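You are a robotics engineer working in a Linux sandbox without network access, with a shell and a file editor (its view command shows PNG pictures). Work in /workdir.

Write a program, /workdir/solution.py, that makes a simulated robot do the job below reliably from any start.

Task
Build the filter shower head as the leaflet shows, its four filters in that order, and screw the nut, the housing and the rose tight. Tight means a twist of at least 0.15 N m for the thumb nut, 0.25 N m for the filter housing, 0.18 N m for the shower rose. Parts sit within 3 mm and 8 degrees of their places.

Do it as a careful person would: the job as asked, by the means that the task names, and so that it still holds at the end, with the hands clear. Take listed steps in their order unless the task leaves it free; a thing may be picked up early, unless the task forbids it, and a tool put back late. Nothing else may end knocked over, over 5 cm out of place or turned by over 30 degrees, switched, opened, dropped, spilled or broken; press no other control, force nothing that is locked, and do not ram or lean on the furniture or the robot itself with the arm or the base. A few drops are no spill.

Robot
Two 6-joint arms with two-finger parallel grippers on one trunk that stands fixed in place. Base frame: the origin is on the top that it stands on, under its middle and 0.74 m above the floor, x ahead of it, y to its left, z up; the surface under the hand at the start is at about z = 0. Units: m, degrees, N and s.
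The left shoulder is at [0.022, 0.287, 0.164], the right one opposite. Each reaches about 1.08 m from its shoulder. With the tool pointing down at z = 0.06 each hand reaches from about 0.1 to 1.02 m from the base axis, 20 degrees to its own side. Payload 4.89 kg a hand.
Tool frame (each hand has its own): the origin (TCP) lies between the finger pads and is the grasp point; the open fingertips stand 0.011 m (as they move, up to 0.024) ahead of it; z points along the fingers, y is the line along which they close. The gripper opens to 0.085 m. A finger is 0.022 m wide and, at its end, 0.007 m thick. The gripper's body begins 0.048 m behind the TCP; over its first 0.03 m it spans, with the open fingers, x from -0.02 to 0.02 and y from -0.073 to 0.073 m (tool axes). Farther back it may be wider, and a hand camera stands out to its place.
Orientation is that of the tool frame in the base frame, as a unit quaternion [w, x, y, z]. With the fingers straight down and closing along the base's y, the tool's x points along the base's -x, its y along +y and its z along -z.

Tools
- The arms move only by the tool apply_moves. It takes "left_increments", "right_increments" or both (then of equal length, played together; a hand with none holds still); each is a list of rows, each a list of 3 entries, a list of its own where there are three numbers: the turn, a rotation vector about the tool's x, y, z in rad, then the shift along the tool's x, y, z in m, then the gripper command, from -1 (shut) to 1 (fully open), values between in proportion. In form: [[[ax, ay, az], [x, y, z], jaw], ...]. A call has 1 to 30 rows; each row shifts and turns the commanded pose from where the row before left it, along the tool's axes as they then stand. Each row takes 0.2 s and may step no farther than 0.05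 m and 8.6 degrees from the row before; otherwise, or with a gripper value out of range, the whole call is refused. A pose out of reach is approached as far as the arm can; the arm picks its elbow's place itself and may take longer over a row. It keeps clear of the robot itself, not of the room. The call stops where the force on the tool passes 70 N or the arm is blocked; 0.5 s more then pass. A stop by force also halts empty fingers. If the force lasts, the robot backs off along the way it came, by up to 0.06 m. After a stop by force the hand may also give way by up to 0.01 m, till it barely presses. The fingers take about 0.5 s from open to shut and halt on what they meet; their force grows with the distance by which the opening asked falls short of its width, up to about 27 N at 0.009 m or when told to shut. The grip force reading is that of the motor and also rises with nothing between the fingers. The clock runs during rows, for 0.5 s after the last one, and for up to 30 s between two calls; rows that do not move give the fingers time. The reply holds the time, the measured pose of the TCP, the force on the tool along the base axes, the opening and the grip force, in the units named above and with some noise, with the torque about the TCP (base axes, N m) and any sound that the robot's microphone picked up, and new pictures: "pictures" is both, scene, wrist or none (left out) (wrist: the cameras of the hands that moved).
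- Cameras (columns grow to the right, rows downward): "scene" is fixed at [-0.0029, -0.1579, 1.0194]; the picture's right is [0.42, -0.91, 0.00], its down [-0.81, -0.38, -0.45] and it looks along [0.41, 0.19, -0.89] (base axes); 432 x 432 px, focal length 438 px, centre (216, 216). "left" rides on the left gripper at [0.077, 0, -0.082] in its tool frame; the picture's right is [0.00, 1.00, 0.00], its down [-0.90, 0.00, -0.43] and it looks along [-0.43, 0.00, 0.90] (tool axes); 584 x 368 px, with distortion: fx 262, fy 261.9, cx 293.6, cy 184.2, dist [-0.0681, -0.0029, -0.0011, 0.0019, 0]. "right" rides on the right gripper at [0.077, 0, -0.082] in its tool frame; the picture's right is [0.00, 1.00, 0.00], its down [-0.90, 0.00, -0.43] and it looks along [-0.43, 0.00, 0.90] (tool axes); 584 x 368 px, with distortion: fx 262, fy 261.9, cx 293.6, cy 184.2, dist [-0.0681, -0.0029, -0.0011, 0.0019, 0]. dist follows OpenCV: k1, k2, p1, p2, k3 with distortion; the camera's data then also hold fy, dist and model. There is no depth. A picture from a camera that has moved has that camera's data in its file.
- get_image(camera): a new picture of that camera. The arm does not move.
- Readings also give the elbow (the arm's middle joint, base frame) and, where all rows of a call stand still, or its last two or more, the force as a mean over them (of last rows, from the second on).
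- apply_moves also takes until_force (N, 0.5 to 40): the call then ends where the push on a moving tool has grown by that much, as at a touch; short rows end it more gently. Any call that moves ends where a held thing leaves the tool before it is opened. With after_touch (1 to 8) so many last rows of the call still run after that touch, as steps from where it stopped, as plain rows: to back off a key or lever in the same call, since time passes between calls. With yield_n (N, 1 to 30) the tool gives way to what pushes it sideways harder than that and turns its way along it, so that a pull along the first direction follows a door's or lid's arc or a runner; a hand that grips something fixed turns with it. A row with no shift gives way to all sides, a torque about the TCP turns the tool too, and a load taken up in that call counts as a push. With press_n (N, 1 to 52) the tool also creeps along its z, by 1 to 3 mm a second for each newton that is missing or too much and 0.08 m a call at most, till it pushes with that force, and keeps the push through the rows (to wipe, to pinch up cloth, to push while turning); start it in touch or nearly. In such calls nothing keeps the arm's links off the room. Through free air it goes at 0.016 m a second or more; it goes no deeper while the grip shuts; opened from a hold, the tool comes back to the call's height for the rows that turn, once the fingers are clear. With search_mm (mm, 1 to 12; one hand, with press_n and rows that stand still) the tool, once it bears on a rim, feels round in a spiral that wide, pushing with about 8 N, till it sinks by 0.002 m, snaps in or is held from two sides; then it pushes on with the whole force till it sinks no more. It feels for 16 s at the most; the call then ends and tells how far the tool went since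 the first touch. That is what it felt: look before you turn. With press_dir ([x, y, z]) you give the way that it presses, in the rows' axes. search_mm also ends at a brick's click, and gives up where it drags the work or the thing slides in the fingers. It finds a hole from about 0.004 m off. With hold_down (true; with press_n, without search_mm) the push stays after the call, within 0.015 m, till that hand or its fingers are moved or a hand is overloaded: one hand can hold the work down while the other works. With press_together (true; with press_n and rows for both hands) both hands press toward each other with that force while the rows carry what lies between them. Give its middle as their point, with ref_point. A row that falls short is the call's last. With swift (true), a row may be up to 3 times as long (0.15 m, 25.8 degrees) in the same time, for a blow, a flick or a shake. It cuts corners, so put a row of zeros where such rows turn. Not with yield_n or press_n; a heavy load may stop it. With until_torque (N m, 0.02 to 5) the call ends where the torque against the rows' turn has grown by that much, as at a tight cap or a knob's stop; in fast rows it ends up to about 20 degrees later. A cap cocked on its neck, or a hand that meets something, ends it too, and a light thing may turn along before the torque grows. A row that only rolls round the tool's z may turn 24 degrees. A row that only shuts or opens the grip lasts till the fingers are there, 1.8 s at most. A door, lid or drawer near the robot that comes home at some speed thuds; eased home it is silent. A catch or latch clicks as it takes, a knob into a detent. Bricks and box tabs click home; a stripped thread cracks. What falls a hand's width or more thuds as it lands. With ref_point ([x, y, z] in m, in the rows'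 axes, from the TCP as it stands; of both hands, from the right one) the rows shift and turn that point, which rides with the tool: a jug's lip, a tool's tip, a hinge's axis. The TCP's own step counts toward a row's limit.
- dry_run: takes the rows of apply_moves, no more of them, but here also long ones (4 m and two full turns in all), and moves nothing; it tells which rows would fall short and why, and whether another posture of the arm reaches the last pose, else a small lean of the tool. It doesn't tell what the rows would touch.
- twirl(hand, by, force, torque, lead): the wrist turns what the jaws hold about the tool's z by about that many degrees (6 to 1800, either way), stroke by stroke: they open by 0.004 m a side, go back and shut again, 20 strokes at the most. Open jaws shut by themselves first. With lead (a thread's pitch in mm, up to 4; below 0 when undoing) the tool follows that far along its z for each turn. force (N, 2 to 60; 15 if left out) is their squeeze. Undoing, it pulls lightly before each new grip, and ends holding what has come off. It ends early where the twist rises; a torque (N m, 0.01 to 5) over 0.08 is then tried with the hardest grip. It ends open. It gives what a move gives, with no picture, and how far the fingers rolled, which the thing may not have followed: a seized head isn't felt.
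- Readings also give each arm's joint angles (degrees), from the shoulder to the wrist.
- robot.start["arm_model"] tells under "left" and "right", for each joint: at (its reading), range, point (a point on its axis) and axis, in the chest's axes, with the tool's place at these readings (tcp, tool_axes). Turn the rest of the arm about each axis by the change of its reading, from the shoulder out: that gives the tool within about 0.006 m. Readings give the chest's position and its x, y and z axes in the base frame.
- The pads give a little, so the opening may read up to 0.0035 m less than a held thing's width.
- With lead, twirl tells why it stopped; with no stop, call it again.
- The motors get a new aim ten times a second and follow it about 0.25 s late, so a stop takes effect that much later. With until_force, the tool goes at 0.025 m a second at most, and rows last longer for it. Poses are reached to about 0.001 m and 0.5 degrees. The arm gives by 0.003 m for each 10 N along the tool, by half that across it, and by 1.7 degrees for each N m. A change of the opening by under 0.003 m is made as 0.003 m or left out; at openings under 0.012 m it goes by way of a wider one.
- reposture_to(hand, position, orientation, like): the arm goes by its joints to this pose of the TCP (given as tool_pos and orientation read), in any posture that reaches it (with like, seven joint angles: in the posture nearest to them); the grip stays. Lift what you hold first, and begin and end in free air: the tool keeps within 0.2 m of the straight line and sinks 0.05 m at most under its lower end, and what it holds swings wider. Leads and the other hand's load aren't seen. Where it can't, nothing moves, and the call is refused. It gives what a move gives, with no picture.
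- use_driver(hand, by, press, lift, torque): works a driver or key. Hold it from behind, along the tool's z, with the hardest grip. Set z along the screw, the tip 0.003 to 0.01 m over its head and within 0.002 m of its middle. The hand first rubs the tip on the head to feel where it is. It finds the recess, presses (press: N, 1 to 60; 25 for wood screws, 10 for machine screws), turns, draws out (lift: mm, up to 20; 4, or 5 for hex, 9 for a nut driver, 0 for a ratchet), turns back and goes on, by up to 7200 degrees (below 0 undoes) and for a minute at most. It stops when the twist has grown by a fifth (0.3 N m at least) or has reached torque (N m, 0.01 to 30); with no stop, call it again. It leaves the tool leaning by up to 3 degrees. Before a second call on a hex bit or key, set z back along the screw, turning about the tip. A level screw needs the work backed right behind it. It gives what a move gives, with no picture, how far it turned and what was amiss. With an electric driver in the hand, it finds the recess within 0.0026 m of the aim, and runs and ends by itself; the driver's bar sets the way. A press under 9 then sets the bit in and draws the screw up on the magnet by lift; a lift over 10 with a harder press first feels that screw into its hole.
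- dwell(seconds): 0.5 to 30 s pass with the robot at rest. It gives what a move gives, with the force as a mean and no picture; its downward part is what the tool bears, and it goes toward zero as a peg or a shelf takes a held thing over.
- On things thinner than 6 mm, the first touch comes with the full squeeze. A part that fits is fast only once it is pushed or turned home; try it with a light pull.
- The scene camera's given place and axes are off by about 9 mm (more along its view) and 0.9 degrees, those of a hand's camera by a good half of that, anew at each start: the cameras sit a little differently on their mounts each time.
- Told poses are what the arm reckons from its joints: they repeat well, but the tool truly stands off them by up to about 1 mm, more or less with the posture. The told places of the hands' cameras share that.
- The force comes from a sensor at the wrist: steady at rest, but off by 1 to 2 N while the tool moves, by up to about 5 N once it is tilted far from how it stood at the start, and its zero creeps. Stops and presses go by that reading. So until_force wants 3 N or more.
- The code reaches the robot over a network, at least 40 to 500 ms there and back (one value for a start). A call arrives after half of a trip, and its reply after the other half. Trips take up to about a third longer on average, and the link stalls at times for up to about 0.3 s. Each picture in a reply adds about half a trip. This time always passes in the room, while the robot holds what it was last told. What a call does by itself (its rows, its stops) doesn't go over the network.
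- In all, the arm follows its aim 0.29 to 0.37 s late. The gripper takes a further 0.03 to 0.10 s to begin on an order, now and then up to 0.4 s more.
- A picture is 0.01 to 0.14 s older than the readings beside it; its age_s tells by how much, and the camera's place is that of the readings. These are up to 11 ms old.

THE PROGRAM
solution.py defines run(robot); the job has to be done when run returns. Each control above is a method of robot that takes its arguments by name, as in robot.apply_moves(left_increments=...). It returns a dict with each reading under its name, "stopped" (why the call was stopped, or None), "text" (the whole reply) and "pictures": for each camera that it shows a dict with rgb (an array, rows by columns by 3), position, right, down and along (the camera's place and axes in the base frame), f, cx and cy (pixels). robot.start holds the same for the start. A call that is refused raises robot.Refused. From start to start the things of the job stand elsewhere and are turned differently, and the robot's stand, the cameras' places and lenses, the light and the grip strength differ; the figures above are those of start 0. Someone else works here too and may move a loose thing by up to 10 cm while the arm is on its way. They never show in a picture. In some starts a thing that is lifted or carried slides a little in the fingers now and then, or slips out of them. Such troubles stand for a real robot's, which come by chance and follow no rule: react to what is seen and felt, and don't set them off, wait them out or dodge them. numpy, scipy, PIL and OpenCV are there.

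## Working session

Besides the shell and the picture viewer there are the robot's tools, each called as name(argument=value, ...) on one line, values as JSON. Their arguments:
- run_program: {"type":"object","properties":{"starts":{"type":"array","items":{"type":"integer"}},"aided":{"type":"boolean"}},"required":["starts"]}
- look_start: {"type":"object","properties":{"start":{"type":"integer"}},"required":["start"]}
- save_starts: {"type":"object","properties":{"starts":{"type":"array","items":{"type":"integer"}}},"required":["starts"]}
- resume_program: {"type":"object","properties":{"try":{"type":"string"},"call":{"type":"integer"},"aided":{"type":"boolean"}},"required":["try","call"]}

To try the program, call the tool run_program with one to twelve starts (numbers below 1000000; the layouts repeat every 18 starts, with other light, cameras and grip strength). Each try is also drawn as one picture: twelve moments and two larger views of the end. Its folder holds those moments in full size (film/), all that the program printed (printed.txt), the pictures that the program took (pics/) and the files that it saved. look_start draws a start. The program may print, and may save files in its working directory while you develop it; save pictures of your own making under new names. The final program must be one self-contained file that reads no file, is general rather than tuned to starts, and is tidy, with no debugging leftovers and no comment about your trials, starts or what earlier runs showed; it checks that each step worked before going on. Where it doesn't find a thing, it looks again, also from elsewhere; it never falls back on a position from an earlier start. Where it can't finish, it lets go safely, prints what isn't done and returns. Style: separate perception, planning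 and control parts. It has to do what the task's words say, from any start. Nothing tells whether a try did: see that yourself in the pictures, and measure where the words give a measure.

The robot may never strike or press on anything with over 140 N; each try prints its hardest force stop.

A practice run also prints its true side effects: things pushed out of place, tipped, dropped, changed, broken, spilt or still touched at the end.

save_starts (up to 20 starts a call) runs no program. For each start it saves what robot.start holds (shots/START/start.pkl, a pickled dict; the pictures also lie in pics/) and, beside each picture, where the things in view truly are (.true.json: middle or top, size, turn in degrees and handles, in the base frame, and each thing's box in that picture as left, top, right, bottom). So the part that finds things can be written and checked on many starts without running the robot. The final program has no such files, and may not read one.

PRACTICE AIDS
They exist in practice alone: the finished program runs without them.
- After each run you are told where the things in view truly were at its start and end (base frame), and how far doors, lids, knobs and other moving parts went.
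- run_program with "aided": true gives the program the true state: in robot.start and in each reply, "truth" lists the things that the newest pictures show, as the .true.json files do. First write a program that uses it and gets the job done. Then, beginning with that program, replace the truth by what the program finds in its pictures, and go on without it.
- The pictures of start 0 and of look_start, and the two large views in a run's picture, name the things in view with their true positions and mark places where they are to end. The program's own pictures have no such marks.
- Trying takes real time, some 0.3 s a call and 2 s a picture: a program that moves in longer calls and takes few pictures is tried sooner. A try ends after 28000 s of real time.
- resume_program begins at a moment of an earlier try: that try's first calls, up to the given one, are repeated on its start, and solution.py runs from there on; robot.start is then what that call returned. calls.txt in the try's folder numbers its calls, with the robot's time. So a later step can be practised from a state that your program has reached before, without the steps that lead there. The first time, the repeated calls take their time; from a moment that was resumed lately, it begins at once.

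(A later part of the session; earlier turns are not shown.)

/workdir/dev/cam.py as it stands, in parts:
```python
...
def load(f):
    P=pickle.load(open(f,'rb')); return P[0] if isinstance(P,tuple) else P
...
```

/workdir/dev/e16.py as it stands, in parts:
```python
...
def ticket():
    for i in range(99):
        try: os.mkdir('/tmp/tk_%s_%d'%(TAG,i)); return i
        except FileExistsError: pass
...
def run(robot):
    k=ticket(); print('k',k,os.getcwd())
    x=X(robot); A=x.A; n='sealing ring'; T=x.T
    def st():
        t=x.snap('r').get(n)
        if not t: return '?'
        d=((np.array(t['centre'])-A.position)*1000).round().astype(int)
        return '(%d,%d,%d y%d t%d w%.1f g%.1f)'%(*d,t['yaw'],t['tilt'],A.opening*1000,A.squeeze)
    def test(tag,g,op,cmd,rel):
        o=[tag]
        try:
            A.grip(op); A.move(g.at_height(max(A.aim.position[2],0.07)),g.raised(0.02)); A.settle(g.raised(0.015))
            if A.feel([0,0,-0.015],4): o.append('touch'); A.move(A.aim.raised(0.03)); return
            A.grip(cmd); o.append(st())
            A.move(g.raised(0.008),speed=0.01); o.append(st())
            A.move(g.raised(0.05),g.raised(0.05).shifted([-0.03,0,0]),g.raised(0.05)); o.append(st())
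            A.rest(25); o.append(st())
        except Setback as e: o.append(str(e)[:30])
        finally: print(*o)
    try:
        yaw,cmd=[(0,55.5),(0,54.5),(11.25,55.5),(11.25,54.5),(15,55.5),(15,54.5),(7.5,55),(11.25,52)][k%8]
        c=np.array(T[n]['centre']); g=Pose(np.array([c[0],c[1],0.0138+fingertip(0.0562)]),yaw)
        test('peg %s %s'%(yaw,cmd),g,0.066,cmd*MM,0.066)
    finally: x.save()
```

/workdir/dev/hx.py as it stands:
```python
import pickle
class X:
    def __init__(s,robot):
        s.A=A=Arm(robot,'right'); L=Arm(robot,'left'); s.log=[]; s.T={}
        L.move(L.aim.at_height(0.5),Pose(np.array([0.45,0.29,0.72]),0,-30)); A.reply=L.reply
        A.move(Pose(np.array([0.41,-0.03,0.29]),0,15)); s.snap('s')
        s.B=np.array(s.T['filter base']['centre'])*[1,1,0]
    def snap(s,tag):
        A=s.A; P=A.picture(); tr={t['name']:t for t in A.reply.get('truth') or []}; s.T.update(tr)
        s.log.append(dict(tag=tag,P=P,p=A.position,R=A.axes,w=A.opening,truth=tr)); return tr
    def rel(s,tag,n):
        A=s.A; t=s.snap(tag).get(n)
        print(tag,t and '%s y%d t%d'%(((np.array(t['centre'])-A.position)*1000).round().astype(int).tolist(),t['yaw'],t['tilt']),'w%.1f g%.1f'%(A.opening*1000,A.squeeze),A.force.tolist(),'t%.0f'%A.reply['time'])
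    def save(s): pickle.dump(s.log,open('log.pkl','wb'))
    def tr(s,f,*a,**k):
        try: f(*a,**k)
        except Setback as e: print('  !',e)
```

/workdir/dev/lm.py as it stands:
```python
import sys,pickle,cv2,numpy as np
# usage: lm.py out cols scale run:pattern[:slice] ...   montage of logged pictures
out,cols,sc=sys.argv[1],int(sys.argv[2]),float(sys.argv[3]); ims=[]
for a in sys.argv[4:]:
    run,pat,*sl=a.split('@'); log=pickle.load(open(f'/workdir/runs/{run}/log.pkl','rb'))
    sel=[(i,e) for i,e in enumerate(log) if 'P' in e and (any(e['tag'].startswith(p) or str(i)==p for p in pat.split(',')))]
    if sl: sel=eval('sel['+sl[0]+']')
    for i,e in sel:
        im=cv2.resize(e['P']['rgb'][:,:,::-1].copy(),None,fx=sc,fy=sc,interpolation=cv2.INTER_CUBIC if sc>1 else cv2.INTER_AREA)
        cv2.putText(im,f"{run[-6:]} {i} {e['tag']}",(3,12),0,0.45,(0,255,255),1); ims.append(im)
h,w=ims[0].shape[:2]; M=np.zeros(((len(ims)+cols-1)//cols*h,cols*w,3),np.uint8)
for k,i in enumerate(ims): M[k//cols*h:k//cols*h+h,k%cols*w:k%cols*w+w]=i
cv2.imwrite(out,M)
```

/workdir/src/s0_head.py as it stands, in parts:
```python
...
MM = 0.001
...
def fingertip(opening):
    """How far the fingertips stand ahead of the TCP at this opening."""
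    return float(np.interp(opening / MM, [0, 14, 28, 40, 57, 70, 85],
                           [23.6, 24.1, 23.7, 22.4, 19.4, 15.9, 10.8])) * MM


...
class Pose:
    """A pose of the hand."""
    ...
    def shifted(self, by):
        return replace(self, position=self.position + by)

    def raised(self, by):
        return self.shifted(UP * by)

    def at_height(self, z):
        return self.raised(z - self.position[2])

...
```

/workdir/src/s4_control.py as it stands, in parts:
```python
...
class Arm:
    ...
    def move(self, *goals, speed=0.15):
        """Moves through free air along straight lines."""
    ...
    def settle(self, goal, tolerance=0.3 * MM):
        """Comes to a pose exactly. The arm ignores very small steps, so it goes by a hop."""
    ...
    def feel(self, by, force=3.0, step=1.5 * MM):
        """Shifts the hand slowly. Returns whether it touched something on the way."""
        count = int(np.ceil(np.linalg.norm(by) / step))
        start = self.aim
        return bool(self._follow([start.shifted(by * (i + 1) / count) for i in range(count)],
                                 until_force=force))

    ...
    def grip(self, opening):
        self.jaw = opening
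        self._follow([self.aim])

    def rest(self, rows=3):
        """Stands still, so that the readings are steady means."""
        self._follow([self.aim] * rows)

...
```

run_program(starts=[111,129,147,165,183,201,219,237], aided=true)

```text
start 111: the program crashed; ended at 17 s after 9 calls; force stops 0; side effects: none; picture: runs/024_start111/film.png
truly, at the start (base frame, m): sealing ring middle [0.295, 0.08, 0.023], turned -90.0 degrees; strainer middle [0.479, -0.092, 0.016], turned 161.0 degrees; fleece filter middle [0.446, 0.242, 0.02], turned 155.0 degrees; zinc filter middle [0.491, 0.076, 0.02], turned 71.0 degrees; carbon filter middle [0.354, 0.231, 0.02], turned -169.0 degrees; ceramic filter middle [0.381, 0.167, 0.02], turned -60.0 degrees; washer middle [0.295, -0.275, 0.023], turned -90.0 degrees; thumb nut middle [0.344, -0.355, 0.018], turned 94.0 degrees; filter housing middle [0.402, -0.192, 0.039], turned -153.0 degrees; shower rose middle [0.428, -0.418, 0.023], turned -66.0 degrees; shower head leaflet middle [0.632, -0.054, 0.133], turned -89.0 degrees; filter base middle [0.325, -0.06, 0.088], turned -90.0 degrees; shower parts board middle [0.375, -0.06, 0.012], turned -90.0 degrees
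truly, at the end (base frame, m): sealing ring middle [0.295, 0.08, 0.023], turned -90.0 degrees; strainer middle [0.479, -0.092, 0.016], turned 161.0 degrees; fleece filter middle [0.446, 0.242, 0.02], turned 155.0 degrees; zinc filter middle [0.491, 0.076, 0.02], turned 71.0 degrees; carbon filter middle [0.354, 0.231, 0.02], turned -169.0 degrees; ceramic filter middle [0.381, 0.167, 0.02], turned -60.0 degrees; washer middle [0.295, -0.275, 0.023], turned -90.0 degrees; thumb nut middle [0.344, -0.355, 0.018], turned 94.0 degrees; filter housing middle [0.402, -0.192, 0.039], turned -153.0 degrees; shower rose middle [0.428, -0.418, 0.023], turned -66.0 degrees; filter base middle [0.325, -0.06, 0.088], turned -90.0 degrees; shower parts board middle [0.375, -0.06, 0.012], turned -90.0 degrees; shower head leaflet middle [0.632, -0.054, 0.133], turned -89.0 degrees
k 1 /workdir/runs/024_start111
peg 0 54.5
Traceback (most recent call last):
  File "solution.py", line 281, in run
    test('peg %s %s'%(yaw,cmd),g,0.066,cmd*MM,0.066)
    ~~~~^^^^^^^^^^^^^^^^^^^^^^^^^^^^^^^^^^^^^^^^^^^^
  File "solution.py", line 271, in test
    if A.feel([0,0,-0.015],4): o.append('touch'); A.move(A.aim.raised(0.03)); return
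       ~~~~~~^^^^^^^^^^^^^^^^
  File "solution.py", line 214, in feel
    return bool(self._follow([start.shifted(by * (i + 1) / count) for i in range(count)],
                                            ~~~~~~~~~~~~~^~~~~~~
TypeError: unsupported operand type(s) for /: 'list' and 'int'

start 129: the program crashed; ended at 18 s after 9 calls; force stops 0; side effects: none; picture: runs/024_start129/film.png
truly, at the start (base frame, m): sealing ring middle [0.295, 0.08, 0.023], turned -90.0 degrees; strainer middle [0.479, -0.092, 0.016], turned 161.0 degrees; fleece filter middle [0.446, 0.242, 0.02], turned 155.0 degrees; zinc filter middle [0.491, 0.076, 0.02], turned 71.0 degrees; carbon filter middle [0.354, 0.231, 0.02], turned -169.0 degrees; ceramic filter middle [0.381, 0.167, 0.02], turned -60.0 degrees; washer middle [0.295, -0.275, 0.023], turned -90.0 degrees; thumb nut middle [0.344, -0.355, 0.018], turned 94.0 degrees; filter housing middle [0.402, -0.192, 0.039], turned -153.0 degrees; shower rose middle [0.428, -0.418, 0.023], turned -66.0 degrees; shower head leaflet middle [0.632, -0.054, 0.133], turned -89.0 degrees; filter base middle [0.325, -0.06, 0.088], turned -90.0 degrees; shower parts board middle [0.375, -0.06, 0.012], turned -90.0 degrees
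truly, at the end (base frame, m): sealing ring middle [0.295, 0.08, 0.023], turned -90.0 degrees; strainer middle [0.479, -0.092, 0.016], turned 161.0 degrees; fleece filter middle [0.446, 0.242, 0.02], turned 155.0 degrees; zinc filter middle [0.491, 0.076, 0.02], turned 71.0 degrees; carbon filter middle [0.354, 0.231, 0.02], turned -169.0 degrees; ceramic filter middle [0.381, 0.167, 0.02], turned -60.0 degrees; filter housing middle [0.402, -0.192, 0.039], turned -153.0 degrees; shower rose middle [0.428, -0.418, 0.023], turned -66.0 degrees; filter base middle [0.325, -0.06, 0.088], turned -90.0 degrees; shower parts board middle [0.375, -0.06, 0.012], turned -90.0 degrees; shower head leaflet middle [0.632, -0.054, 0.133], turned -89.0 degrees
k 0 /workdir/runs/024_start129
peg 0 55.5
Traceback (most recent call last):
  File "solution.py", line 281, in run
    test('peg %s %s'%(yaw,cmd),g,0.066,cmd*MM,0.066)
    ~~~~^^^^^^^^^^^^^^^^^^^^^^^^^^^^^^^^^^^^^^^^^^^^
  File "solution.py", line 271, in test
    if A.feel([0,0,-0.015],4): o.append('touch'); A.move(A.aim.raised(0.03)); return
       ~~~~~~^^^^^^^^^^^^^^^^
  File "solution.py", line 214, in feel
    return bool(self._follow([start.shifted(by * (i + 1) / count) for i in range(count)],
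                                            ~~~~~~~~~~~~~^~~~~~~
TypeError: unsupported operand type(s) for /: 'list' and 'int'

start 147: the program crashed; ended at 19 s after 8 calls; force stops 0; side effects: none; picture: runs/024_start147/film.png
truly, at the start (base frame, m): sealing ring middle [0.295, 0.08, 0.023], turned -90.0 degrees; strainer middle [0.479, -0.092, 0.016], turned 161.0 degrees; fleece filter middle [0.446, 0.242, 0.02], turned 155.0 degrees; zinc filter middle [0.491, 0.076, 0.02], turned 71.0 degrees; carbon filter middle [0.354, 0.231, 0.02], turned -169.0 degrees; ceramic filter middle [0.381, 0.167, 0.02], turned -60.0 degrees; washer middle [0.295, -0.275, 0.023], turned -90.0 degrees; thumb nut middle [0.344, -0.355, 0.018], turned 94.0 degrees; filter housing middle [0.402, -0.192, 0.039], turned -153.0 degrees; shower rose middle [0.428, -0.418, 0.023], turned -66.0 degrees; shower head leaflet middle [0.632, -0.054, 0.133], turned -89.0 degrees; filter base middle [0.325, -0.06, 0.088], turned -90.0 degrees; shower parts board middle [0.375, -0.06, 0.012], turned -90.0 degrees
truly, at the end (base frame, m): sealing ring middle [0.295, 0.08, 0.023], turned -90.0 degrees; strainer middle [0.479, -0.092, 0.016], turned 161.0 degrees; fleece filter middle [0.446, 0.242, 0.02], turned 155.0 degrees; zinc filter middle [0.491, 0.076, 0.02], turned 71.0 degrees; carbon filter middle [0.354, 0.231, 0.02], turned -169.0 degrees; ceramic filter middle [0.381, 0.167, 0.02], turned -60.0 degrees; thumb nut middle [0.344, -0.355, 0.018], turned 94.0 degrees; filter housing middle [0.402, -0.192, 0.039], turned -153.0 degrees; shower rose middle [0.428, -0.418, 0.023], turned -66.0 degrees; filter base middle [0.325, -0.06, 0.088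], turned -90.0 degrees; shower parts board middle [0.375, -0.06, 0.012], turned -90.0 degrees; shower head leaflet middle [0.632, -0.054, 0.133], turned -89.0 degrees
k 6 /workdir/runs/024_start147
peg 7.5 55
Traceback (most recent call last):
  File "solution.py", line 281, in run
    test('peg %s %s'%(yaw,cmd),g,0.066,cmd*MM,0.066)
    ~~~~^^^^^^^^^^^^^^^^^^^^^^^^^^^^^^^^^^^^^^^^^^^^
  File "solution.py", line 271, in test
    if A.feel([0,0,-0.015],4): o.append('touch'); A.move(A.aim.raised(0.03)); return
       ~~~~~~^^^^^^^^^^^^^^^^
  File "solution.py", line 214, in feel
    return bool(self._follow([start.shifted(by * (i + 1) / count) for i in range(count)],
                                            ~~~~~~~~~~~~~^~~~~~~
TypeError: unsupported operand type(s) for /: 'list' and 'int'

start 165: the program crashed; ended at 17 s after 8 calls; force stops 0; side effects: none; picture: runs/024_start165/film.png
truly, at the start (base frame, m): sealing ring middle [0.295, 0.08, 0.023], turned -90.0 degrees; strainer middle [0.479, -0.092, 0.016], turned 161.0 degrees; fleece filter middle [0.446, 0.242, 0.02], turned 155.0 degrees; zinc filter middle [0.491, 0.076, 0.02], turned 71.0 degrees; carbon filter middle [0.354, 0.231, 0.02], turned -169.0 degrees; ceramic filter middle [0.381, 0.167, 0.02], turned -60.0 degrees; washer middle [0.295, -0.275, 0.023], turned -90.0 degrees; thumb nut middle [0.344, -0.355, 0.018], turned 94.0 degrees; filter housing middle [0.402, -0.192, 0.039], turned -153.0 degrees; shower rose middle [0.428, -0.418, 0.023], turned -66.0 degrees; shower head leaflet middle [0.632, -0.054, 0.133], turned -89.0 degrees; filter base middle [0.325, -0.06, 0.088], turned -90.0 degrees; shower parts board middle [0.375, -0.06, 0.012], turned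 -90.0 degrees
truly, at the end (base frame, m): sealing ring middle [0.295, 0.08, 0.023], turned -90.0 degrees; strainer middle [0.479, -0.092, 0.016], turned 161.0 degrees; fleece filter middle [0.446, 0.242, 0.02], turned 155.0 degrees; zinc filter middle [0.491, 0.076, 0.02], turned 71.0 degrees; carbon filter middle [0.354, 0.231, 0.02], turned -169.0 degrees; ceramic filter middle [0.381, 0.167, 0.02], turned -60.0 degrees; washer middle [0.295, -0.275, 0.023], turned -90.0 degrees; thumb nut middle [0.344, -0.355, 0.018], turned 94.0 degrees; filter housing middle [0.402, -0.192, 0.039], turned -153.0 degrees; filter base middle [0.325, -0.06, 0.088], turned -90.0 degrees; shower parts board middle [0.375, -0.06, 0.012], turned -90.0 degrees; shower head leaflet middle [0.632, -0.054, 0.133], turned -89.0 degrees
k 5 /workdir/runs/024_start165
peg 15 54.5
Traceback (most recent call last):
  File "solution.py", line 281, in run
    test('peg %s %s'%(yaw,cmd),g,0.066,cmd*MM,0.066)
    ~~~~^^^^^^^^^^^^^^^^^^^^^^^^^^^^^^^^^^^^^^^^^^^^
  File "solution.py", line 271, in test
    if A.feel([0,0,-0.015],4): o.append('touch'); A.move(A.aim.raised(0.03)); return
       ~~~~~~^^^^^^^^^^^^^^^^
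  File "solution.py", line 214, in feel
    return bool(self._follow([start.shifted(by * (i + 1) / count) for i in range(count)],
                                            ~~~~~~~~~~~~~^~~~~~~
TypeError: unsupported operand type(s) for /: 'list' and 'int'

start 183: the program crashed; ended at 14 s after 6 calls; force stops 0; side effects: none; picture: runs/024_start183/film.png
truly, at the start (base frame, m): sealing ring middle [0.295, 0.08, 0.023], turned -90.0 degrees; strainer middle [0.479, -0.092, 0.016], turned 161.0 degrees; fleece filter middle [0.446, 0.242, 0.02], turned 155.0 degrees; zinc filter middle [0.491, 0.076, 0.02], turned 71.0 degrees; carbon filter middle [0.354, 0.231, 0.02], turned -169.0 degrees; ceramic filter middle [0.381, 0.167, 0.02], turned -60.0 degrees; washer middle [0.295, -0.275, 0.023], turned -90.0 degrees; thumb nut middle [0.344, -0.355, 0.018], turned 94.0 degrees; filter housing middle [0.402, -0.192, 0.039], turned -153.0 degrees; shower rose middle [0.428, -0.418, 0.023], turned -66.0 degrees; shower head leaflet middle [0.632, -0.054, 0.133], turned -89.0 degrees; shower parts board middle [0.375, -0.06, 0.012], turned -90.0 degrees; filter base middle [0.325, -0.06, 0.088], turned -90.0 degrees
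truly, at the end (base frame, m): sealing ring middle [0.295, 0.08, 0.023], turned -90.0 degrees; strainer middle [0.479, -0.092, 0.016], turned 161.0 degrees; fleece filter middle [0.446, 0.242, 0.02], turned 155.0 degrees; zinc filter middle [0.491, 0.076, 0.02], turned 71.0 degrees; carbon filter middle [0.354, 0.231, 0.02], turned -169.0 degrees; ceramic filter middle [0.381, 0.167, 0.02], turned -60.0 degrees; washer middle [0.295, -0.275, 0.023], turned -90.0 degrees; thumb nut middle [0.344, -0.355, 0.018], turned 94.0 degrees; filter housing middle [0.402, -0.192, 0.039], turned -153.0 degrees; shower rose middle [0.428, -0.418, 0.023], turned -66.0 degrees; filter base middle [0.325, -0.06, 0.088], turned -90.0 degrees; shower parts board middle [0.375, -0.06, 0.012], turned -90.0 degrees; shower head leaflet middle [0.632, -0.054, 0.133], turned -89.0 degrees
k 2 /workdir/runs/024_start183
peg 11.25 55.5
Traceback (most recent call last):
  File "solution.py", line 281, in run
    test('peg %s %s'%(yaw,cmd),g,0.066,cmd*MM,0.066)
    ~~~~^^^^^^^^^^^^^^^^^^^^^^^^^^^^^^^^^^^^^^^^^^^^
  File "solution.py", line 271, in test
    if A.feel([0,0,-0.015],4): o.append('touch'); A.move(A.aim.raised(0.03)); return
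       ~~~~~~^^^^^^^^^^^^^^^^
  File "solution.py", line 214, in feel
    return bool(self._follow([start.shifted(by * (i + 1) / count) for i in range(count)],
                                            ~~~~~~~~~~~~~^~~~~~~
TypeError: unsupported operand type(s) for /: 'list' and 'int'

start 201: the program crashed; ended at 15 s after 6 calls; force stops 0; side effects: none; picture: runs/024_start201/film.png
truly, at the start (base frame, m): sealing ring middle [0.295, 0.08, 0.023], turned -90.0 degrees; strainer middle [0.479, -0.092, 0.016], turned 161.0 degrees; fleece filter middle [0.446, 0.242, 0.02], turned 155.0 degrees; zinc filter middle [0.491, 0.076, 0.02], turned 71.0 degrees; carbon filter middle [0.354, 0.231, 0.02], turned -169.0 degrees; ceramic filter middle [0.381, 0.167, 0.02], turned -60.0 degrees; thumb nut middle [0.344, -0.355, 0.018], turned 94.0 degrees; filter housing middle [0.402, -0.192, 0.039], turned -153.0 degrees; shower rose middle [0.428, -0.418, 0.023], turned -66.0 degrees; shower head leaflet middle [0.632, -0.054, 0.133], turned -89.0 degrees; shower parts board middle [0.375, -0.06, 0.012], turned -90.0 degrees; filter base middle [0.325, -0.06, 0.088], turned -90.0 degrees
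truly, at the end (base frame, m): sealing ring middle [0.295, 0.08, 0.023], turned -90.0 degrees; strainer middle [0.479, -0.092, 0.016], turned 161.0 degrees; fleece filter middle [0.446, 0.242, 0.02], turned 155.0 degrees; zinc filter middle [0.491, 0.076, 0.02], turned 71.0 degrees; carbon filter middle [0.354, 0.231, 0.02], turned -169.0 degrees; ceramic filter middle [0.381, 0.167, 0.02], turned -60.0 degrees; filter housing middle [0.402, -0.192, 0.039], turned -153.0 degrees; shower rose middle [0.428, -0.418, 0.023], turned -66.0 degrees; filter base middle [0.325, -0.06, 0.088], turned -90.0 degrees; shower parts board middle [0.375, -0.06, 0.012], turned -90.0 degrees; shower head leaflet middle [0.632, -0.054, 0.133], turned -89.0 degrees
k 3 /workdir/runs/024_start201
peg 11.25 54.5
Traceback (most recent call last):
  File "solution.py", line 281, in run
    test('peg %s %s'%(yaw,cmd),g,0.066,cmd*MM,0.066)
    ~~~~^^^^^^^^^^^^^^^^^^^^^^^^^^^^^^^^^^^^^^^^^^^^
  File "solution.py", line 271, in test
    if A.feel([0,0,-0.015],4): o.append('touch'); A.move(A.aim.raised(0.03)); return
       ~~~~~~^^^^^^^^^^^^^^^^
  File "solution.py", line 214, in feel
    return bool(self._follow([start.shifted(by * (i + 1) / count) for i in range(count)],
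                                            ~~~~~~~~~~~~~^~~~~~~
TypeError: unsupported operand type(s) for /: 'list' and 'int'

start 219: the program crashed; ended at 20 s after 8 calls; force stops 0; side effects: none; picture: runs/024_start219/film.png
truly, at the start (base frame, m): sealing ring middle [0.295, 0.08, 0.023], turned -90.0 degrees; strainer middle [0.479, -0.092, 0.016], turned 161.0 degrees; fleece filter middle [0.446, 0.242, 0.02], turned 155.0 degrees; zinc filter middle [0.491, 0.076, 0.02], turned 71.0 degrees; carbon filter middle [0.354, 0.231, 0.02], turned -169.0 degrees; ceramic filter middle [0.381, 0.167, 0.02], turned -60.0 degrees; washer middle [0.295, -0.275, 0.023], turned -90.0 degrees; thumb nut middle [0.344, -0.355, 0.018], turned 94.0 degrees; filter housing middle [0.402, -0.192, 0.039], turned -153.0 degrees; shower rose middle [0.428, -0.418, 0.023], turned -66.0 degrees; shower head leaflet middle [0.632, -0.054, 0.133], turned -89.0 degrees; filter base middle [0.325, -0.06, 0.088], turned -90.0 degrees; shower parts board middle [0.375, -0.06, 0.012], turned -90.0 degrees
truly, at the end (base frame, m): sealing ring middle [0.295, 0.08, 0.023], turned -90.0 degrees; strainer middle [0.479, -0.092, 0.016], turned 161.0 degrees; fleece filter middle [0.446, 0.242, 0.02], turned 155.0 degrees; zinc filter middle [0.491, 0.076, 0.02], turned 71.0 degrees; carbon filter middle [0.354, 0.231, 0.02], turned -169.0 degrees; ceramic filter middle [0.381, 0.167, 0.02], turned -60.0 degrees; washer middle [0.295, -0.275, 0.023], turned -90.0 degrees; thumb nut middle [0.344, -0.355, 0.018], turned 94.0 degrees; filter housing middle [0.402, -0.192, 0.039], turned -153.0 degrees; filter base middle [0.325, -0.06, 0.088], turned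 -90.0 degrees; shower parts board middle [0.375, -0.06, 0.012], turned -90.0 degrees; shower head leaflet middle [0.632, -0.054, 0.133], turned -89.0 degrees
k 7 /workdir/runs/024_start219
peg 11.25 52
Traceback (most recent call last):
  File "solution.py", line 281, in run
    test('peg %s %s'%(yaw,cmd),g,0.066,cmd*MM,0.066)
    ~~~~^^^^^^^^^^^^^^^^^^^^^^^^^^^^^^^^^^^^^^^^^^^^
  File "solution.py", line 271, in test
    if A.feel([0,0,-0.015],4): o.append('touch'); A.move(A.aim.raised(0.03)); return
       ~~~~~~^^^^^^^^^^^^^^^^
  File "solution.py", line 214, in feel
    return bool(self._follow([start.shifted(by * (i + 1) / count) for i in range(count)],
                                            ~~~~~~~~~~~~~^~~~~~~
TypeError: unsupported operand type(s) for /: 'list' and 'int'

start 237: the program crashed; ended at 16 s after 6 calls; force stops 0; side effects: none; picture: runs/024_start237/film.png
truly, at the start (base frame, m): sealing ring middle [0.295, 0.08, 0.023], turned -90.0 degrees; strainer middle [0.479, -0.092, 0.016], turned 161.0 degrees; fleece filter middle [0.446, 0.242, 0.02], turned 155.0 degrees; zinc filter middle [0.491, 0.076, 0.02], turned 71.0 degrees; carbon filter middle [0.354, 0.231, 0.02], turned -169.0 degrees; ceramic filter middle [0.381, 0.167, 0.02], turned -60.0 degrees; washer middle [0.295, -0.275, 0.023], turned -90.0 degrees; thumb nut middle [0.344, -0.355, 0.018], turned 94.0 degrees; filter housing middle [0.402, -0.192, 0.039], turned -153.0 degrees; shower rose middle [0.428, -0.418, 0.023], turned -66.0 degrees; shower head leaflet middle [0.632, -0.054, 0.133], turned -89.0 degrees; shower parts board middle [0.375, -0.06, 0.012], turned -90.0 degrees; filter base middle [0.325, -0.06, 0.088], turned -90.0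 degrees
truly, at the end (base frame, m): sealing ring middle [0.295, 0.08, 0.023], turned -90.0 degrees; strainer middle [0.479, -0.092, 0.016], turned 161.0 degrees; fleece filter middle [0.446, 0.242, 0.02], turned 155.0 degrees; zinc filter middle [0.491, 0.076, 0.02], turned 71.0 degrees; carbon filter middle [0.354, 0.231, 0.02], turned -169.0 degrees; ceramic filter middle [0.381, 0.167, 0.02], turned -60.0 degrees; washer middle [0.295, -0.275, 0.023], turned -90.0 degrees; filter housing middle [0.402, -0.192, 0.039], turned -153.0 degrees; shower rose middle [0.428, -0.418, 0.023], turned -66.0 degrees; filter base middle [0.325, -0.06, 0.088], turned -90.0 degrees; shower parts board middle [0.375, -0.06, 0.012], turned -90.0 degrees; shower head leaflet middle [0.632, -0.054, 0.133], turned -89.0 degrees
k 4 /workdir/runs/024_start237
peg 15 55.5
Traceback (most recent call last):
  File "solution.py", line 281, in run
    test('peg %s %s'%(yaw,cmd),g,0.066,cmd*MM,0.066)
    ~~~~^^^^^^^^^^^^^^^^^^^^^^^^^^^^^^^^^^^^^^^^^^^^
  File "solution.py", line 271, in test
    if A.feel([0,0,-0.015],4): o.append('touch'); A.move(A.aim.raised(0.03)); return
       ~~~~~~^^^^^^^^^^^^^^^^
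  File "solution.py", line 214, in feel
    return bool(self._follow([start.shifted(by * (i + 1) / count) for i in range(count)],
                                            ~~~~~~~~~~~~~^~~~~~~
TypeError: unsupported operand type(s) for /: 'list' and 'int'
```

```bash
cd /workdir; cat > dev/mock.py <<'E'
# offline smoke test: ideal arm, stored picture, static truth
import pickle,sys,runpy,os,numpy as np,cv2
from scipy.spatial.transform import Rotation as Rot
class Robot:
    class Refused(Exception): pass
    def __init__(s):
        s.start=pickle.load(open('/workdir/shots/3/start.pkl','rb')); s.r=dict(s.start)
        s.log=pickle.load(open('/workdir/runs/020_start111/log.pkl','rb'))
        s.truth=list(s.log[1]['truth'].values()); s.start['truth']=s.truth; s.t=0
    def apply_moves(s,pictures=None,**k):
        r=dict(s.r); n=0
        for side in('left','right'):
            rows=k.pop(side+'_increments',None)
            if rows is None: continue
            assert 1<=len(rows)<=30
            p=np.array(r[side+'_tool_pos']); R=Rot.from_quat(r[side+'_orientation'],scalar_first=True)
            for a,d,j in rows:
                roll=abs(a[0])+abs(a[1])<1e-3
                assert np.linalg.norm(d)<=0.05 and np.degrees(np.linalg.norm(a))<=(24 if roll else 8.6) and -1<=j<=1,(a,d,j)
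                p=p+R.apply(d); R=R*Rot.from_rotvec(a)
            r[side+'_tool_pos']=p.tolist(); r[side+'_orientation']=R.as_quat(scalar_first=True).tolist(); r[side+'_opening']=(j+1)/2*0.085; n=len(rows)
        s.t+=n*0.2+0.6
        r.update(stopped=None,truth=s.truth,time=s.t,text='',pictures={'right':s.log[1]['P'],'left':s.log[1]['P']}); s.r=r
        return r
    def dwell(s,seconds): return s.r
    def twirl(s,**k): return s.r
os.makedirs('/tmp/mock/000_start'+(sys.argv[1] if len(sys.argv)>1 else '111'),exist_ok=True); os.chdir('/tmp/mock/000_start'+(sys.argv[1] if len(sys.argv)>1 else '111'))
runpy.run_path('/workdir/solution.py')['run'](Robot())
E
cat > dev/ex.sh <<'E'
#!/bin/bash
cd /workdir; cat src/s0_head.py src/s4_control.py dev/hx.py dev/$1.py > solution.py && python3 dev/mock.py $2 2>&1 | tail -${3:-3}
E
chmod +x dev/ex.sh
sed -i 's/        count = int(np.ceil(np.linalg.norm(by) \/ step))/        by = np.asarray(by, float)\n&/' src/s4_control.py
python3 - <<'E'
s=open('/workdir/dev/e16.py').read()
s=s.replace("k=ticket(); print('k',k,os.getcwd())","k=(int(os.getcwd().split('start')[-1])-111)//18")
open('/workdir/dev/e16.py','w').write(s)
E
dev/ex.sh e16
```

```text
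peg 0 55.5 (0,0,-10 y-90 t0 w55.5 g0.1) (0,0,-18 y-90 t0 w55.5 g0.1) (0,0,-60 y-90 t0 w55.5 g0.1) (0,0,-60 y-90 t0 w55.5 g0.1)
```

```bash
cd /workdir; cat > dev/e16.py <<'E'
import os,sys
def run(robot):
    k=(int(os.getcwd().split('start')[-1])-111)//18
    x=X(robot); A=x.A; n='sealing ring'; T=x.T
    def st():
        t=x.snap('r').get(n)
        if not t: return '?'
        d=((np.array(t['centre'])-A.position)*1000).round().astype(int)
        return '(%d,%d,%d y%d t%d w%.1f g%.1f)'%(*d,t['yaw'],t['tilt'],A.opening*1000,A.squeeze)
    try:
        yaw=[0,11.25,15,7.5][k%4]
        c0=np.array(T[n]['centre'])
        for cmd in (56,55.5,55,54.5,54,53.3,52.5,51,48):
            c=np.array(T[n]['centre'])
            if np.linalg.norm(c-c0)>0.003: print('off',T[n]); break
            g=Pose(np.array([c[0],c[1],0.0138+fingertip(0.0562)]),yaw); o=[yaw,cmd]
            try:
                A.grip(0.064); A.move(g.at_height(A.aim.position[2]),g.raised(0.015)); A.settle(g.raised(0.013))
                if A.feel([0,0,-0.013],4): print('touch'); break
                A.grip(cmd*MM); o.append(st())
                A.move(g.raised(0.008),speed=0.01)
                A.move(g.raised(0.04),g.raised(0.04).shifted([-0.03,0,0]),g.raised(0.04)); o.append(st())
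                A.rest(25); o.append(st())
                A.move(g.raised(0.012)); A.feel([0,0,-0.012],4)
            except Setback as e: o.append(str(e)[:30])
            print(*o); A.grip(0.064); A.move(g.raised(0.03)); x.snap('x')
    finally: x.save()
E
dev/ex.sh e16 111 1
```

```text
0 48 (0,0,-10 y-90 t0 w48.0 g0.1) (0,0,-50 y-90 t0 w48.0 g0.1) (0,0,-50 y-90 t0 w48.0 g0.1)
```

run_program(starts=[111,129,147,165], aided=true)

```text
start 111: the program ran to its end; ended at 176 s after 129 calls; force stops 0; side effects: none; picture: runs/025_start111/film.png
truly, at the start (base frame, m): sealing ring middle [0.295, 0.08, 0.023], turned -90.0 degrees; strainer middle [0.479, -0.092, 0.016], turned 161.0 degrees; fleece filter middle [0.446, 0.242, 0.02], turned 155.0 degrees; zinc filter middle [0.491, 0.076, 0.02], turned 71.0 degrees; carbon filter middle [0.354, 0.231, 0.02], turned -169.0 degrees; ceramic filter middle [0.381, 0.167, 0.02], turned -60.0 degrees; washer middle [0.295, -0.275, 0.023], turned -90.0 degrees; thumb nut middle [0.344, -0.355, 0.018], turned 94.0 degrees; filter housing middle [0.402, -0.192, 0.039], turned -153.0 degrees; shower rose middle [0.428, -0.418, 0.023], turned -66.0 degrees; shower head leaflet middle [0.632, -0.054, 0.133], turned -89.0 degrees; filter base middle [0.325, -0.06, 0.088], turned -90.0 degrees; shower parts board middle [0.375, -0.06, 0.012], turned -90.0 degrees
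truly, at the end (base frame, m): sealing ring middle [0.286, 0.081, 0.022], turned 80.0 degrees; strainer middle [0.479, -0.092, 0.016], turned 161.0 degrees; fleece filter middle [0.445, 0.242, 0.02], turned 155.0 degrees; zinc filter middle [0.49, 0.076, 0.02], turned 71.0 degrees; carbon filter middle [0.353, 0.231, 0.02], turned -169.0 degrees; ceramic filter middle [0.38, 0.167, 0.02], turned -60.0 degrees; washer middle [0.295, -0.275, 0.023], turned -90.0 degrees; thumb nut middle [0.344, -0.355, 0.018], turned 94.0 degrees; filter housing middle [0.396, -0.205, 0.039], turned -114.0 degrees; shower rose middle [0.428, -0.418, 0.023], turned -66.0 degrees; filter base middle [0.325, -0.06, 0.088], turned -90.0 degrees; shower parts board middle [0.375, -0.06, 0.012], turned -90.0 degrees; shower head leaflet middle [0.632, -0.054, 0.133], turned -89.0 degrees
0 56 (-1,0,-9 y-90 t1 w56.8 g1.4) (-1,0,-14 y-90 t0 w56.4 g0.3) (-1,0,-14 y-90 t0 w56.4 g0.5)
0 55.5 (1,0,-9 y-90 t1 w56.8 g3.9) (1,0,-50 y-90 t0 w55.1 g0.0) (1,0,-50 y-90 t0 w55.1 g0.1)
0 55 (0,0,-11 y-90 t1 w56.8 g3.3) it left the fingers
0 54.5 (0,0,-9 y-90 t4 w56.8 g4.5) it left the fingers
0 54 (0,0,-11 y89 t180 w56.8 g5.8) it left the fingers
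0 53.3 (-1,1,-10 y88 t177 w56.8 g8.9) it left the fingers
0 52.5 (0,0,-11 y88 t180 w56.8 g12.1) it left the fingers
0 51 (1,0,-11 y88 t180 w56.8 g15.8) it left the fingers
0 48 (0,0,-10 y86 t178 w56.8 g25.9) it left the fingers

start 129: the program ran to its end; ended at 37 s after 19 calls; force stops 0; side effects: none; picture: runs/025_start129/film.png
truly, at the start (base frame, m): sealing ring middle [0.295, 0.08, 0.023], turned -90.0 degrees; strainer middle [0.479, -0.092, 0.016], turned 161.0 degrees; fleece filter middle [0.446, 0.242, 0.02], turned 155.0 degrees; zinc filter middle [0.491, 0.076, 0.02], turned 71.0 degrees; carbon filter middle [0.354, 0.231, 0.02], turned -169.0 degrees; ceramic filter middle [0.381, 0.167, 0.02], turned -60.0 degrees; washer middle [0.295, -0.275, 0.023], turned -90.0 degrees; thumb nut middle [0.344, -0.355, 0.018], turned 94.0 degrees; filter housing middle [0.402, -0.192, 0.039], turned -153.0 degrees; shower rose middle [0.428, -0.418, 0.023], turned -66.0 degrees; shower head leaflet middle [0.632, -0.054, 0.133], turned -89.0 degrees; filter base middle [0.325, -0.06, 0.088], turned -90.0 degrees; shower parts board middle [0.375, -0.06, 0.012], turned -90.0 degrees
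truly, at the end (base frame, m): sealing ring middle [0.296, 0.075, 0.023], turned -90.0 degrees; strainer middle [0.479, -0.092, 0.016], turned 161.0 degrees; fleece filter middle [0.446, 0.242, 0.02], turned 155.0 degrees; zinc filter middle [0.491, 0.076, 0.02], turned 71.0 degrees; carbon filter middle [0.354, 0.231, 0.02], turned -169.0 degrees; ceramic filter middle [0.381, 0.167, 0.02], turned -61.0 degrees; filter housing middle [0.397, -0.204, 0.039], turned -114.0 degrees; shower rose middle [0.428, -0.418, 0.023], turned -66.0 degrees; filter base middle [0.325, -0.06, 0.088], turned -90.0 degrees; shower parts board middle [0.375, -0.06, 0.012], turned -90.0 degrees; shower head leaflet middle [0.632, -0.054, 0.133], turned -89.0 degrees
11.25 56 (0,0,-11 y-90 t0 w56.0 g0.0) (0,0,-50 y-90 t0 w56.0 g0.0) (0,0,-50 y-90 t0 w56.0 g0.0)
off {'name': 'sealing ring', 'centre': [0.296, 0.075, 0.023], 'size': [0.057, 0.057, 0.004], 'yaw': -90.0, 'tilt': 12, 'foot_top_z': [0.015, 0.032]}

start 147: the program ran to its end; ended at 119 s after 57 calls; force stops 0; side effects: none; picture: runs/025_start147/film.png
truly, at the start (base frame, m): sealing ring middle [0.295, 0.08, 0.023], turned -90.0 degrees; strainer middle [0.479, -0.092, 0.016], turned 161.0 degrees; fleece filter middle [0.446, 0.242, 0.02], turned 155.0 degrees; zinc filter middle [0.491, 0.076, 0.02], turned 71.0 degrees; carbon filter middle [0.354, 0.231, 0.02], turned -169.0 degrees; ceramic filter middle [0.381, 0.167, 0.02], turned -60.0 degrees; washer middle [0.295, -0.275, 0.023], turned -90.0 degrees; thumb nut middle [0.344, -0.355, 0.018], turned 94.0 degrees; filter housing middle [0.402, -0.192, 0.039], turned -153.0 degrees; shower rose middle [0.428, -0.418, 0.023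], turned -66.0 degrees; shower head leaflet middle [0.632, -0.054, 0.133], turned -89.0 degrees; filter base middle [0.325, -0.06, 0.088], turned -90.0 degrees; shower parts board middle [0.375, -0.06, 0.012], turned -90.0 degrees
truly, at the end (base frame, m): sealing ring middle [0.296, 0.074, 0.023], turned -79.0 degrees; strainer middle [0.479, -0.092, 0.016], turned 161.0 degrees; fleece filter middle [0.446, 0.242, 0.02], turned 155.0 degrees; zinc filter middle [0.491, 0.076, 0.02], turned 71.0 degrees; carbon filter middle [0.354, 0.231, 0.02], turned -169.0 degrees; ceramic filter middle [0.381, 0.167, 0.02], turned -61.0 degrees; thumb nut middle [0.344, -0.355, 0.018], turned 94.0 degrees; filter housing middle [0.397, -0.204, 0.039], turned -114.0 degrees; shower rose middle [0.428, -0.418, 0.023], turned -66.0 degrees; filter base middle [0.325, -0.06, 0.088], turned -90.0 degrees; shower parts board middle [0.375, -0.06, 0.012], turned -90.0 degrees; shower head leaflet middle [0.632, -0.054, 0.133], turned -89.0 degrees
15 56 (0,-1,-11 y-90 t1 w56.5 g0.6) (-1,0,-10 y-90 t1 w56.5 g0.4) (-1,0,-10 y-90 t1 w56.5 g0.4)
15 55.5 (0,-1,-10 y-89 t2 w56.5 g2.4) (0,0,-13 y-89 t3 w55.4 g0.5) (0,0,-13 y-89 t3 w55.4 g0.4)
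15 55 (0,-1,-10 y-88 t3 w56.2 g3.1) (0,0,-52 y-88 t0 w54.7 g0.1) (0,0,-52 y-88 t0 w54.7 g0.1)
off {'name': 'sealing ring', 'centre': [0.296, 0.074, 0.023], 'size': [0.057, 0.057, 0.004], 'yaw': -79.0, 'tilt': 12, 'foot_top_z': [0.015, 0.031]}

start 165: the program ran to its end; ended at 205 s after 130 calls; force stops 0; side effects: none; picture: runs/025_start165/film.png
truly, at the start (base frame, m): sealing ring middle [0.295, 0.08, 0.023], turned -90.0 degrees; strainer middle [0.479, -0.092, 0.016], turned 161.0 degrees; fleece filter middle [0.446, 0.242, 0.02], turned 155.0 degrees; zinc filter middle [0.491, 0.076, 0.02], turned 71.0 degrees; carbon filter middle [0.354, 0.231, 0.02], turned -169.0 degrees; ceramic filter middle [0.381, 0.167, 0.02], turned -60.0 degrees; washer middle [0.295, -0.275, 0.023], turned -90.0 degrees; thumb nut middle [0.344, -0.355, 0.018], turned 94.0 degrees; filter housing middle [0.402, -0.192, 0.039], turned -153.0 degrees; shower rose middle [0.428, -0.418, 0.023], turned -66.0 degrees; shower head leaflet middle [0.632, -0.054, 0.133], turned -89.0 degrees; filter base middle [0.325, -0.06, 0.088], turned -90.0 degrees; shower parts board middle [0.375, -0.06, 0.012], turned -90.0 degrees
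truly, at the end (base frame, m): sealing ring middle [0.294, 0.08, 0.023], turned -93.0 degrees; strainer middle [0.479, -0.092, 0.016], turned 161.0 degrees; fleece filter middle [0.446, 0.242, 0.02], turned 155.0 degrees; zinc filter middle [0.491, 0.076, 0.02], turned 71.0 degrees; carbon filter middle [0.354, 0.231, 0.02], turned -169.0 degrees; ceramic filter middle [0.381, 0.167, 0.02], turned -60.0 degrees; thumb nut middle [0.344, -0.355, 0.018], turned 94.0 degrees; filter housing middle [0.397, -0.205, 0.039], turned -114.0 degrees; filter base middle [0.325, -0.06, 0.088], turned -90.0 degrees; shower parts board middle [0.375, -0.06, 0.012], turned -90.0 degrees; shower head leaflet middle [0.632, -0.054, 0.133], turned -89.0 degrees
7.5 56 (0,1,-11 y-90 t0 w56.3 g0.4) (0,0,-11 y-90 t0 w56.3 g0.5) (0,0,-11 y-90 t0 w56.3 g0.0)
7.5 55.5 (0,0,-12 y-90 t0 w56.3 g1.8) (0,0,-16 y-91 t2 w55.7 g0.9) (0,0,-16 y-91 t2 w55.7 g0.5)
7.5 55 (0,0,-12 y-92 t0 w56.0 g2.0) (0,0,-15 y-93 t1 w55.2 g0.9) (0,0,-15 y-93 t1 w55.2 g1.1)
7.5 54.5 (0,0,-12 y-94 t1 w55.7 g1.8) (0,0,-50 y-91 t0 w54.9 g0.0) (0,0,-50 y-91 t0 w54.9 g0.0)
7.5 54 (1,0,-11 y-91 t0 w56.0 g4.2) it left the fingers
7.5 53.3 (-1,0,-11 y-90 t0 w56.3 g5.4) it left the fingers
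7.5 52.5 (0,0,-11 y-91 t1 w56.3 g6.8) it left the fingers
7.5 51 (0,0,-11 y-91 t1 w56.0 g10.1) it left the fingers
7.5 48 (0,0,-10 y-94 t1 w55.7 g17.1) it left the fingers
```

```bash
cd /workdir; python3 - <<'E'
import pickle,glob,numpy as np
for f in sorted(glob.glob('runs/02[01]*/log.pkl')):
    l=pickle.load(open(f,'rb')); o=[]
    for e in l:
        if e['tag'].startswith('hand:'):
            n=e['tag'][5:]; t=e['truth'].get(n)
            o.append('%s w%.1f %s'%(n.split()[-1][:4] if 'ring' in n or 'nut' in n or 'rose' in n else n[:4],e['w']*1000,t and int((t['centre'][2]-e['p'][2])*1000)))
    print(f[5:17],*o,sep=' | ')
E
python3 dev/lm.py v/a.png 4 1 025_start165@r@3:6 025_start165@r@12:17; cat runs/025_start165/calls.txt | sed -n '60,70p' | cut -c1-300
```

```text
020_start111 | ring w56.4 -11 | stra w39.4 -19 | zinc w39.1 -17 | flee w39.4 -17 | nut w28.6 -19 | wash w32.0 -15
021_start109 | ring w56.1 -51 | stra w39.7 -20 | flee w39.7 -16 | nut w27.6 -20 | wash w31.9 -15 | rose w56.7 -12
021_start110 | ring w56.4 -13 | zinc w39.9 -16 | flee w39.9 -16 | nut w27.7 -20 | wash w32.0 -15 | rose w57.8 -13
021_start112 | ring w56.4 -12 | stra w39.6 -20 | zinc w39.6 -15 | flee w40.1 -16 | wash w31.9 -15 | rose w56.9 -12
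021_start116 | ring w56.4 -14 | stra w38.9 -19 | zinc w39.2 -17 | flee w39.2 -15 | nut w28.1 -18 | wash w32.1 -14
021_start117 | ring w56.4 -14 | stra w39.9 -20 | zinc w38.9 -15 | wash w32.0 -18 | rose w57.1 -11
021_start121 | ring w56.3 -12 | stra w39.5 -20 | zinc w40.0 -16 | nut w27.7 -19 | wash w31.9 -21 | rose w57.7 -12
021_start125 | ring w56.3 -12 | stra w38.9 -20 | flee w40.0 -16 | nut w28.4 -21 | wash w31.9 -15 | rose w57.7 -12
60 106.3 s apply_moves
61 108.4 s apply_moves
62 110.2 s apply_moves
63 111.2 s apply_moves
64 112.5 s apply_moves
65 118.3 s apply_moves
66 119.6 s apply_moves
67 120.7 s apply_moves
68 122.0 s apply_moves
69 123.2 s apply_moves
70 124.2 s apply_moves
```

View /workdir/v/a.png

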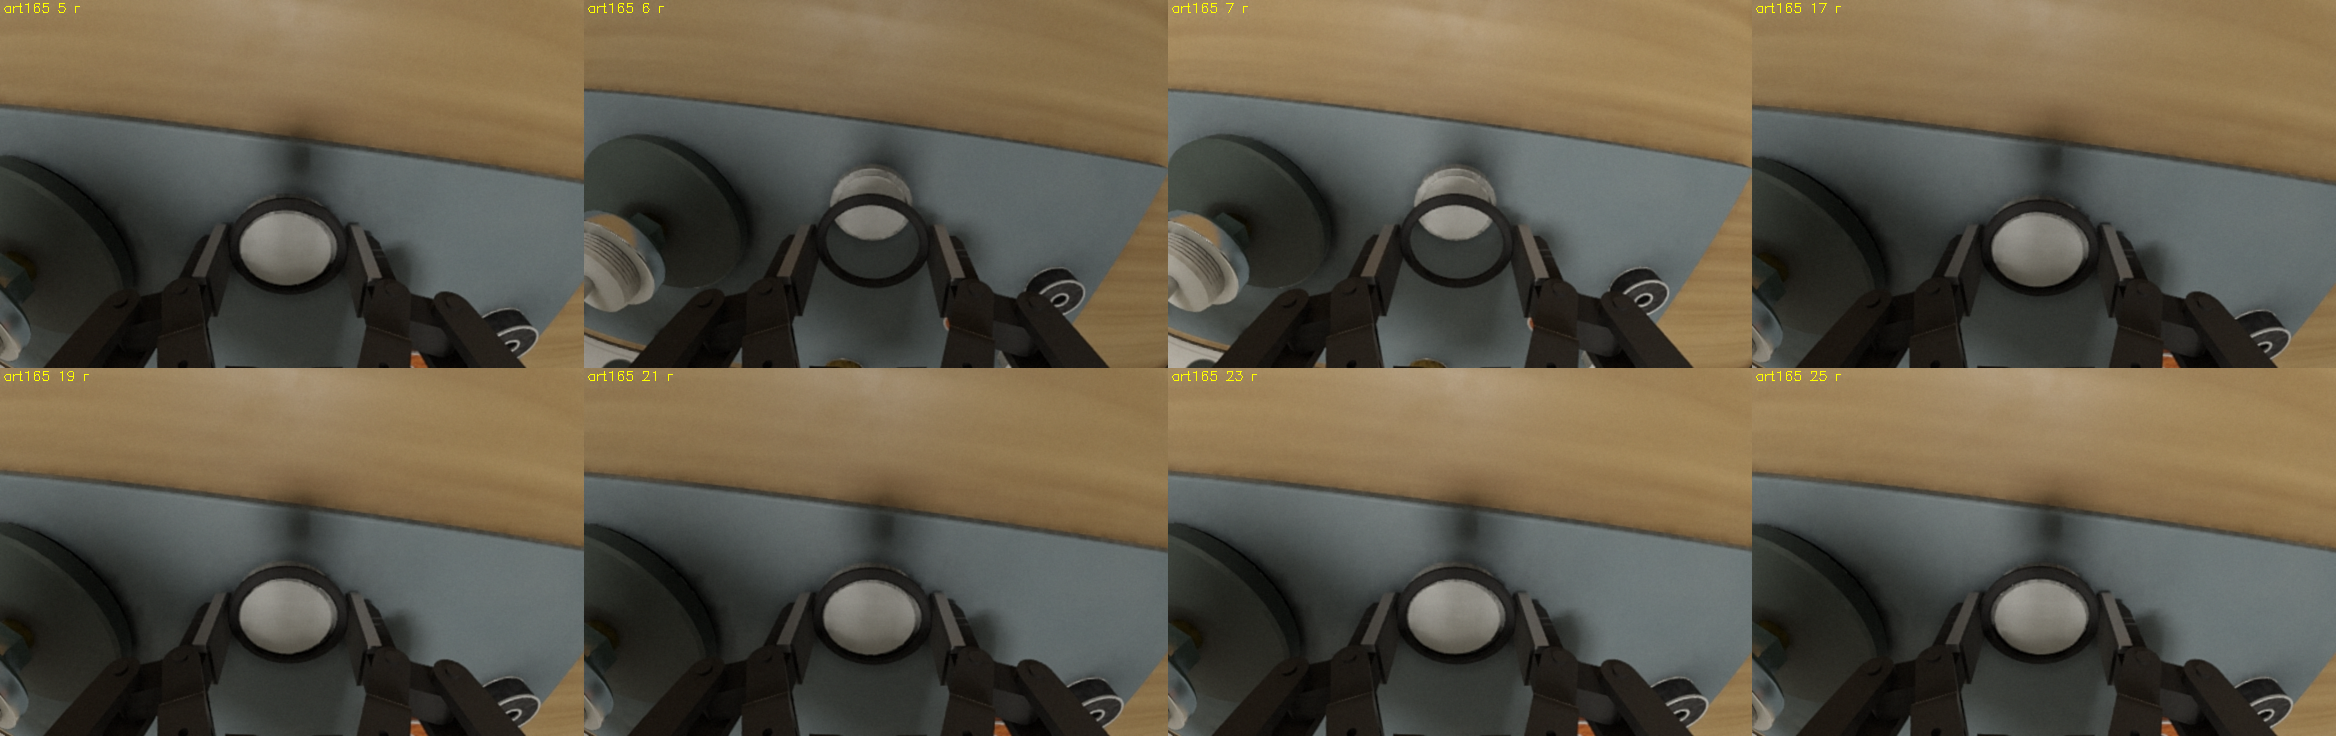

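```bash
cd /workdir; cat > dev/e17.py <<'E'
import os,sys
def run(robot):
    x=X(robot); A=x.A; n='sealing ring'; T=x.T
    def st():
        t=x.snap('r').get(n)
        if not t: return '?'
        d=((np.array(t['centre'])-A.position)*1000).round().astype(int)
        return '(%d,%d,%d z%d y%d t%d w%.1f g%.1f F%.0f,%.0f,%.0f)'%(*d,t['centre'][2]*1000,t['yaw'],t['tilt'],A.opening*1000,A.squeeze,*A.force)
    try:
        c0=np.array(T[n]['centre'])
        for yaw,cmd,z in ((11.25,50,0.0138),(11.25,55.3,0.0128),(11.25,54.5,0.0128)):
            c=np.array(T[n]['centre'])
            if np.linalg.norm(c-c0)>0.003: print('off',T[n]); break
            g=Pose(np.array([c[0],c[1],z+fingertip(0.0562)]),yaw); o=[yaw,cmd]
            try:
                A.grip(0.064); A.move(g.at_height(A.aim.position[2]),g.raised(0.015)); A.settle(g.raised(0.013))
                if A.feel([0,0,-0.013],4): print('touch'); A.move(A.aim.raised(0.001))
                A.grip(cmd*MM); o.append(st()); A.rest(20); o.append(st())
                for h in (1.2,2.4,3.6,5,7,10,14,20):
                    x.tr(A._follow,[g.raised(h*MM)]); o.append(st())
                    if T[n]['centre'][2]<A.position[2]-0.024: break
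                A.rest(25); o.append(st())
                A.move(g.raised(0.012)); A.feel([0,0,-0.012],4)
            except Setback as e: o.append(str(e)[:30])
            print(*o,sep='\n '); A.grip(0.064); A.move(g.raised(0.03)); x.snap('x')
    finally: x.save()
E
dev/ex.sh e17 111 1
```

```text
 (0,0,-29 z23 y-90 t0 w54.5 g0.1 F0,0,0)
```

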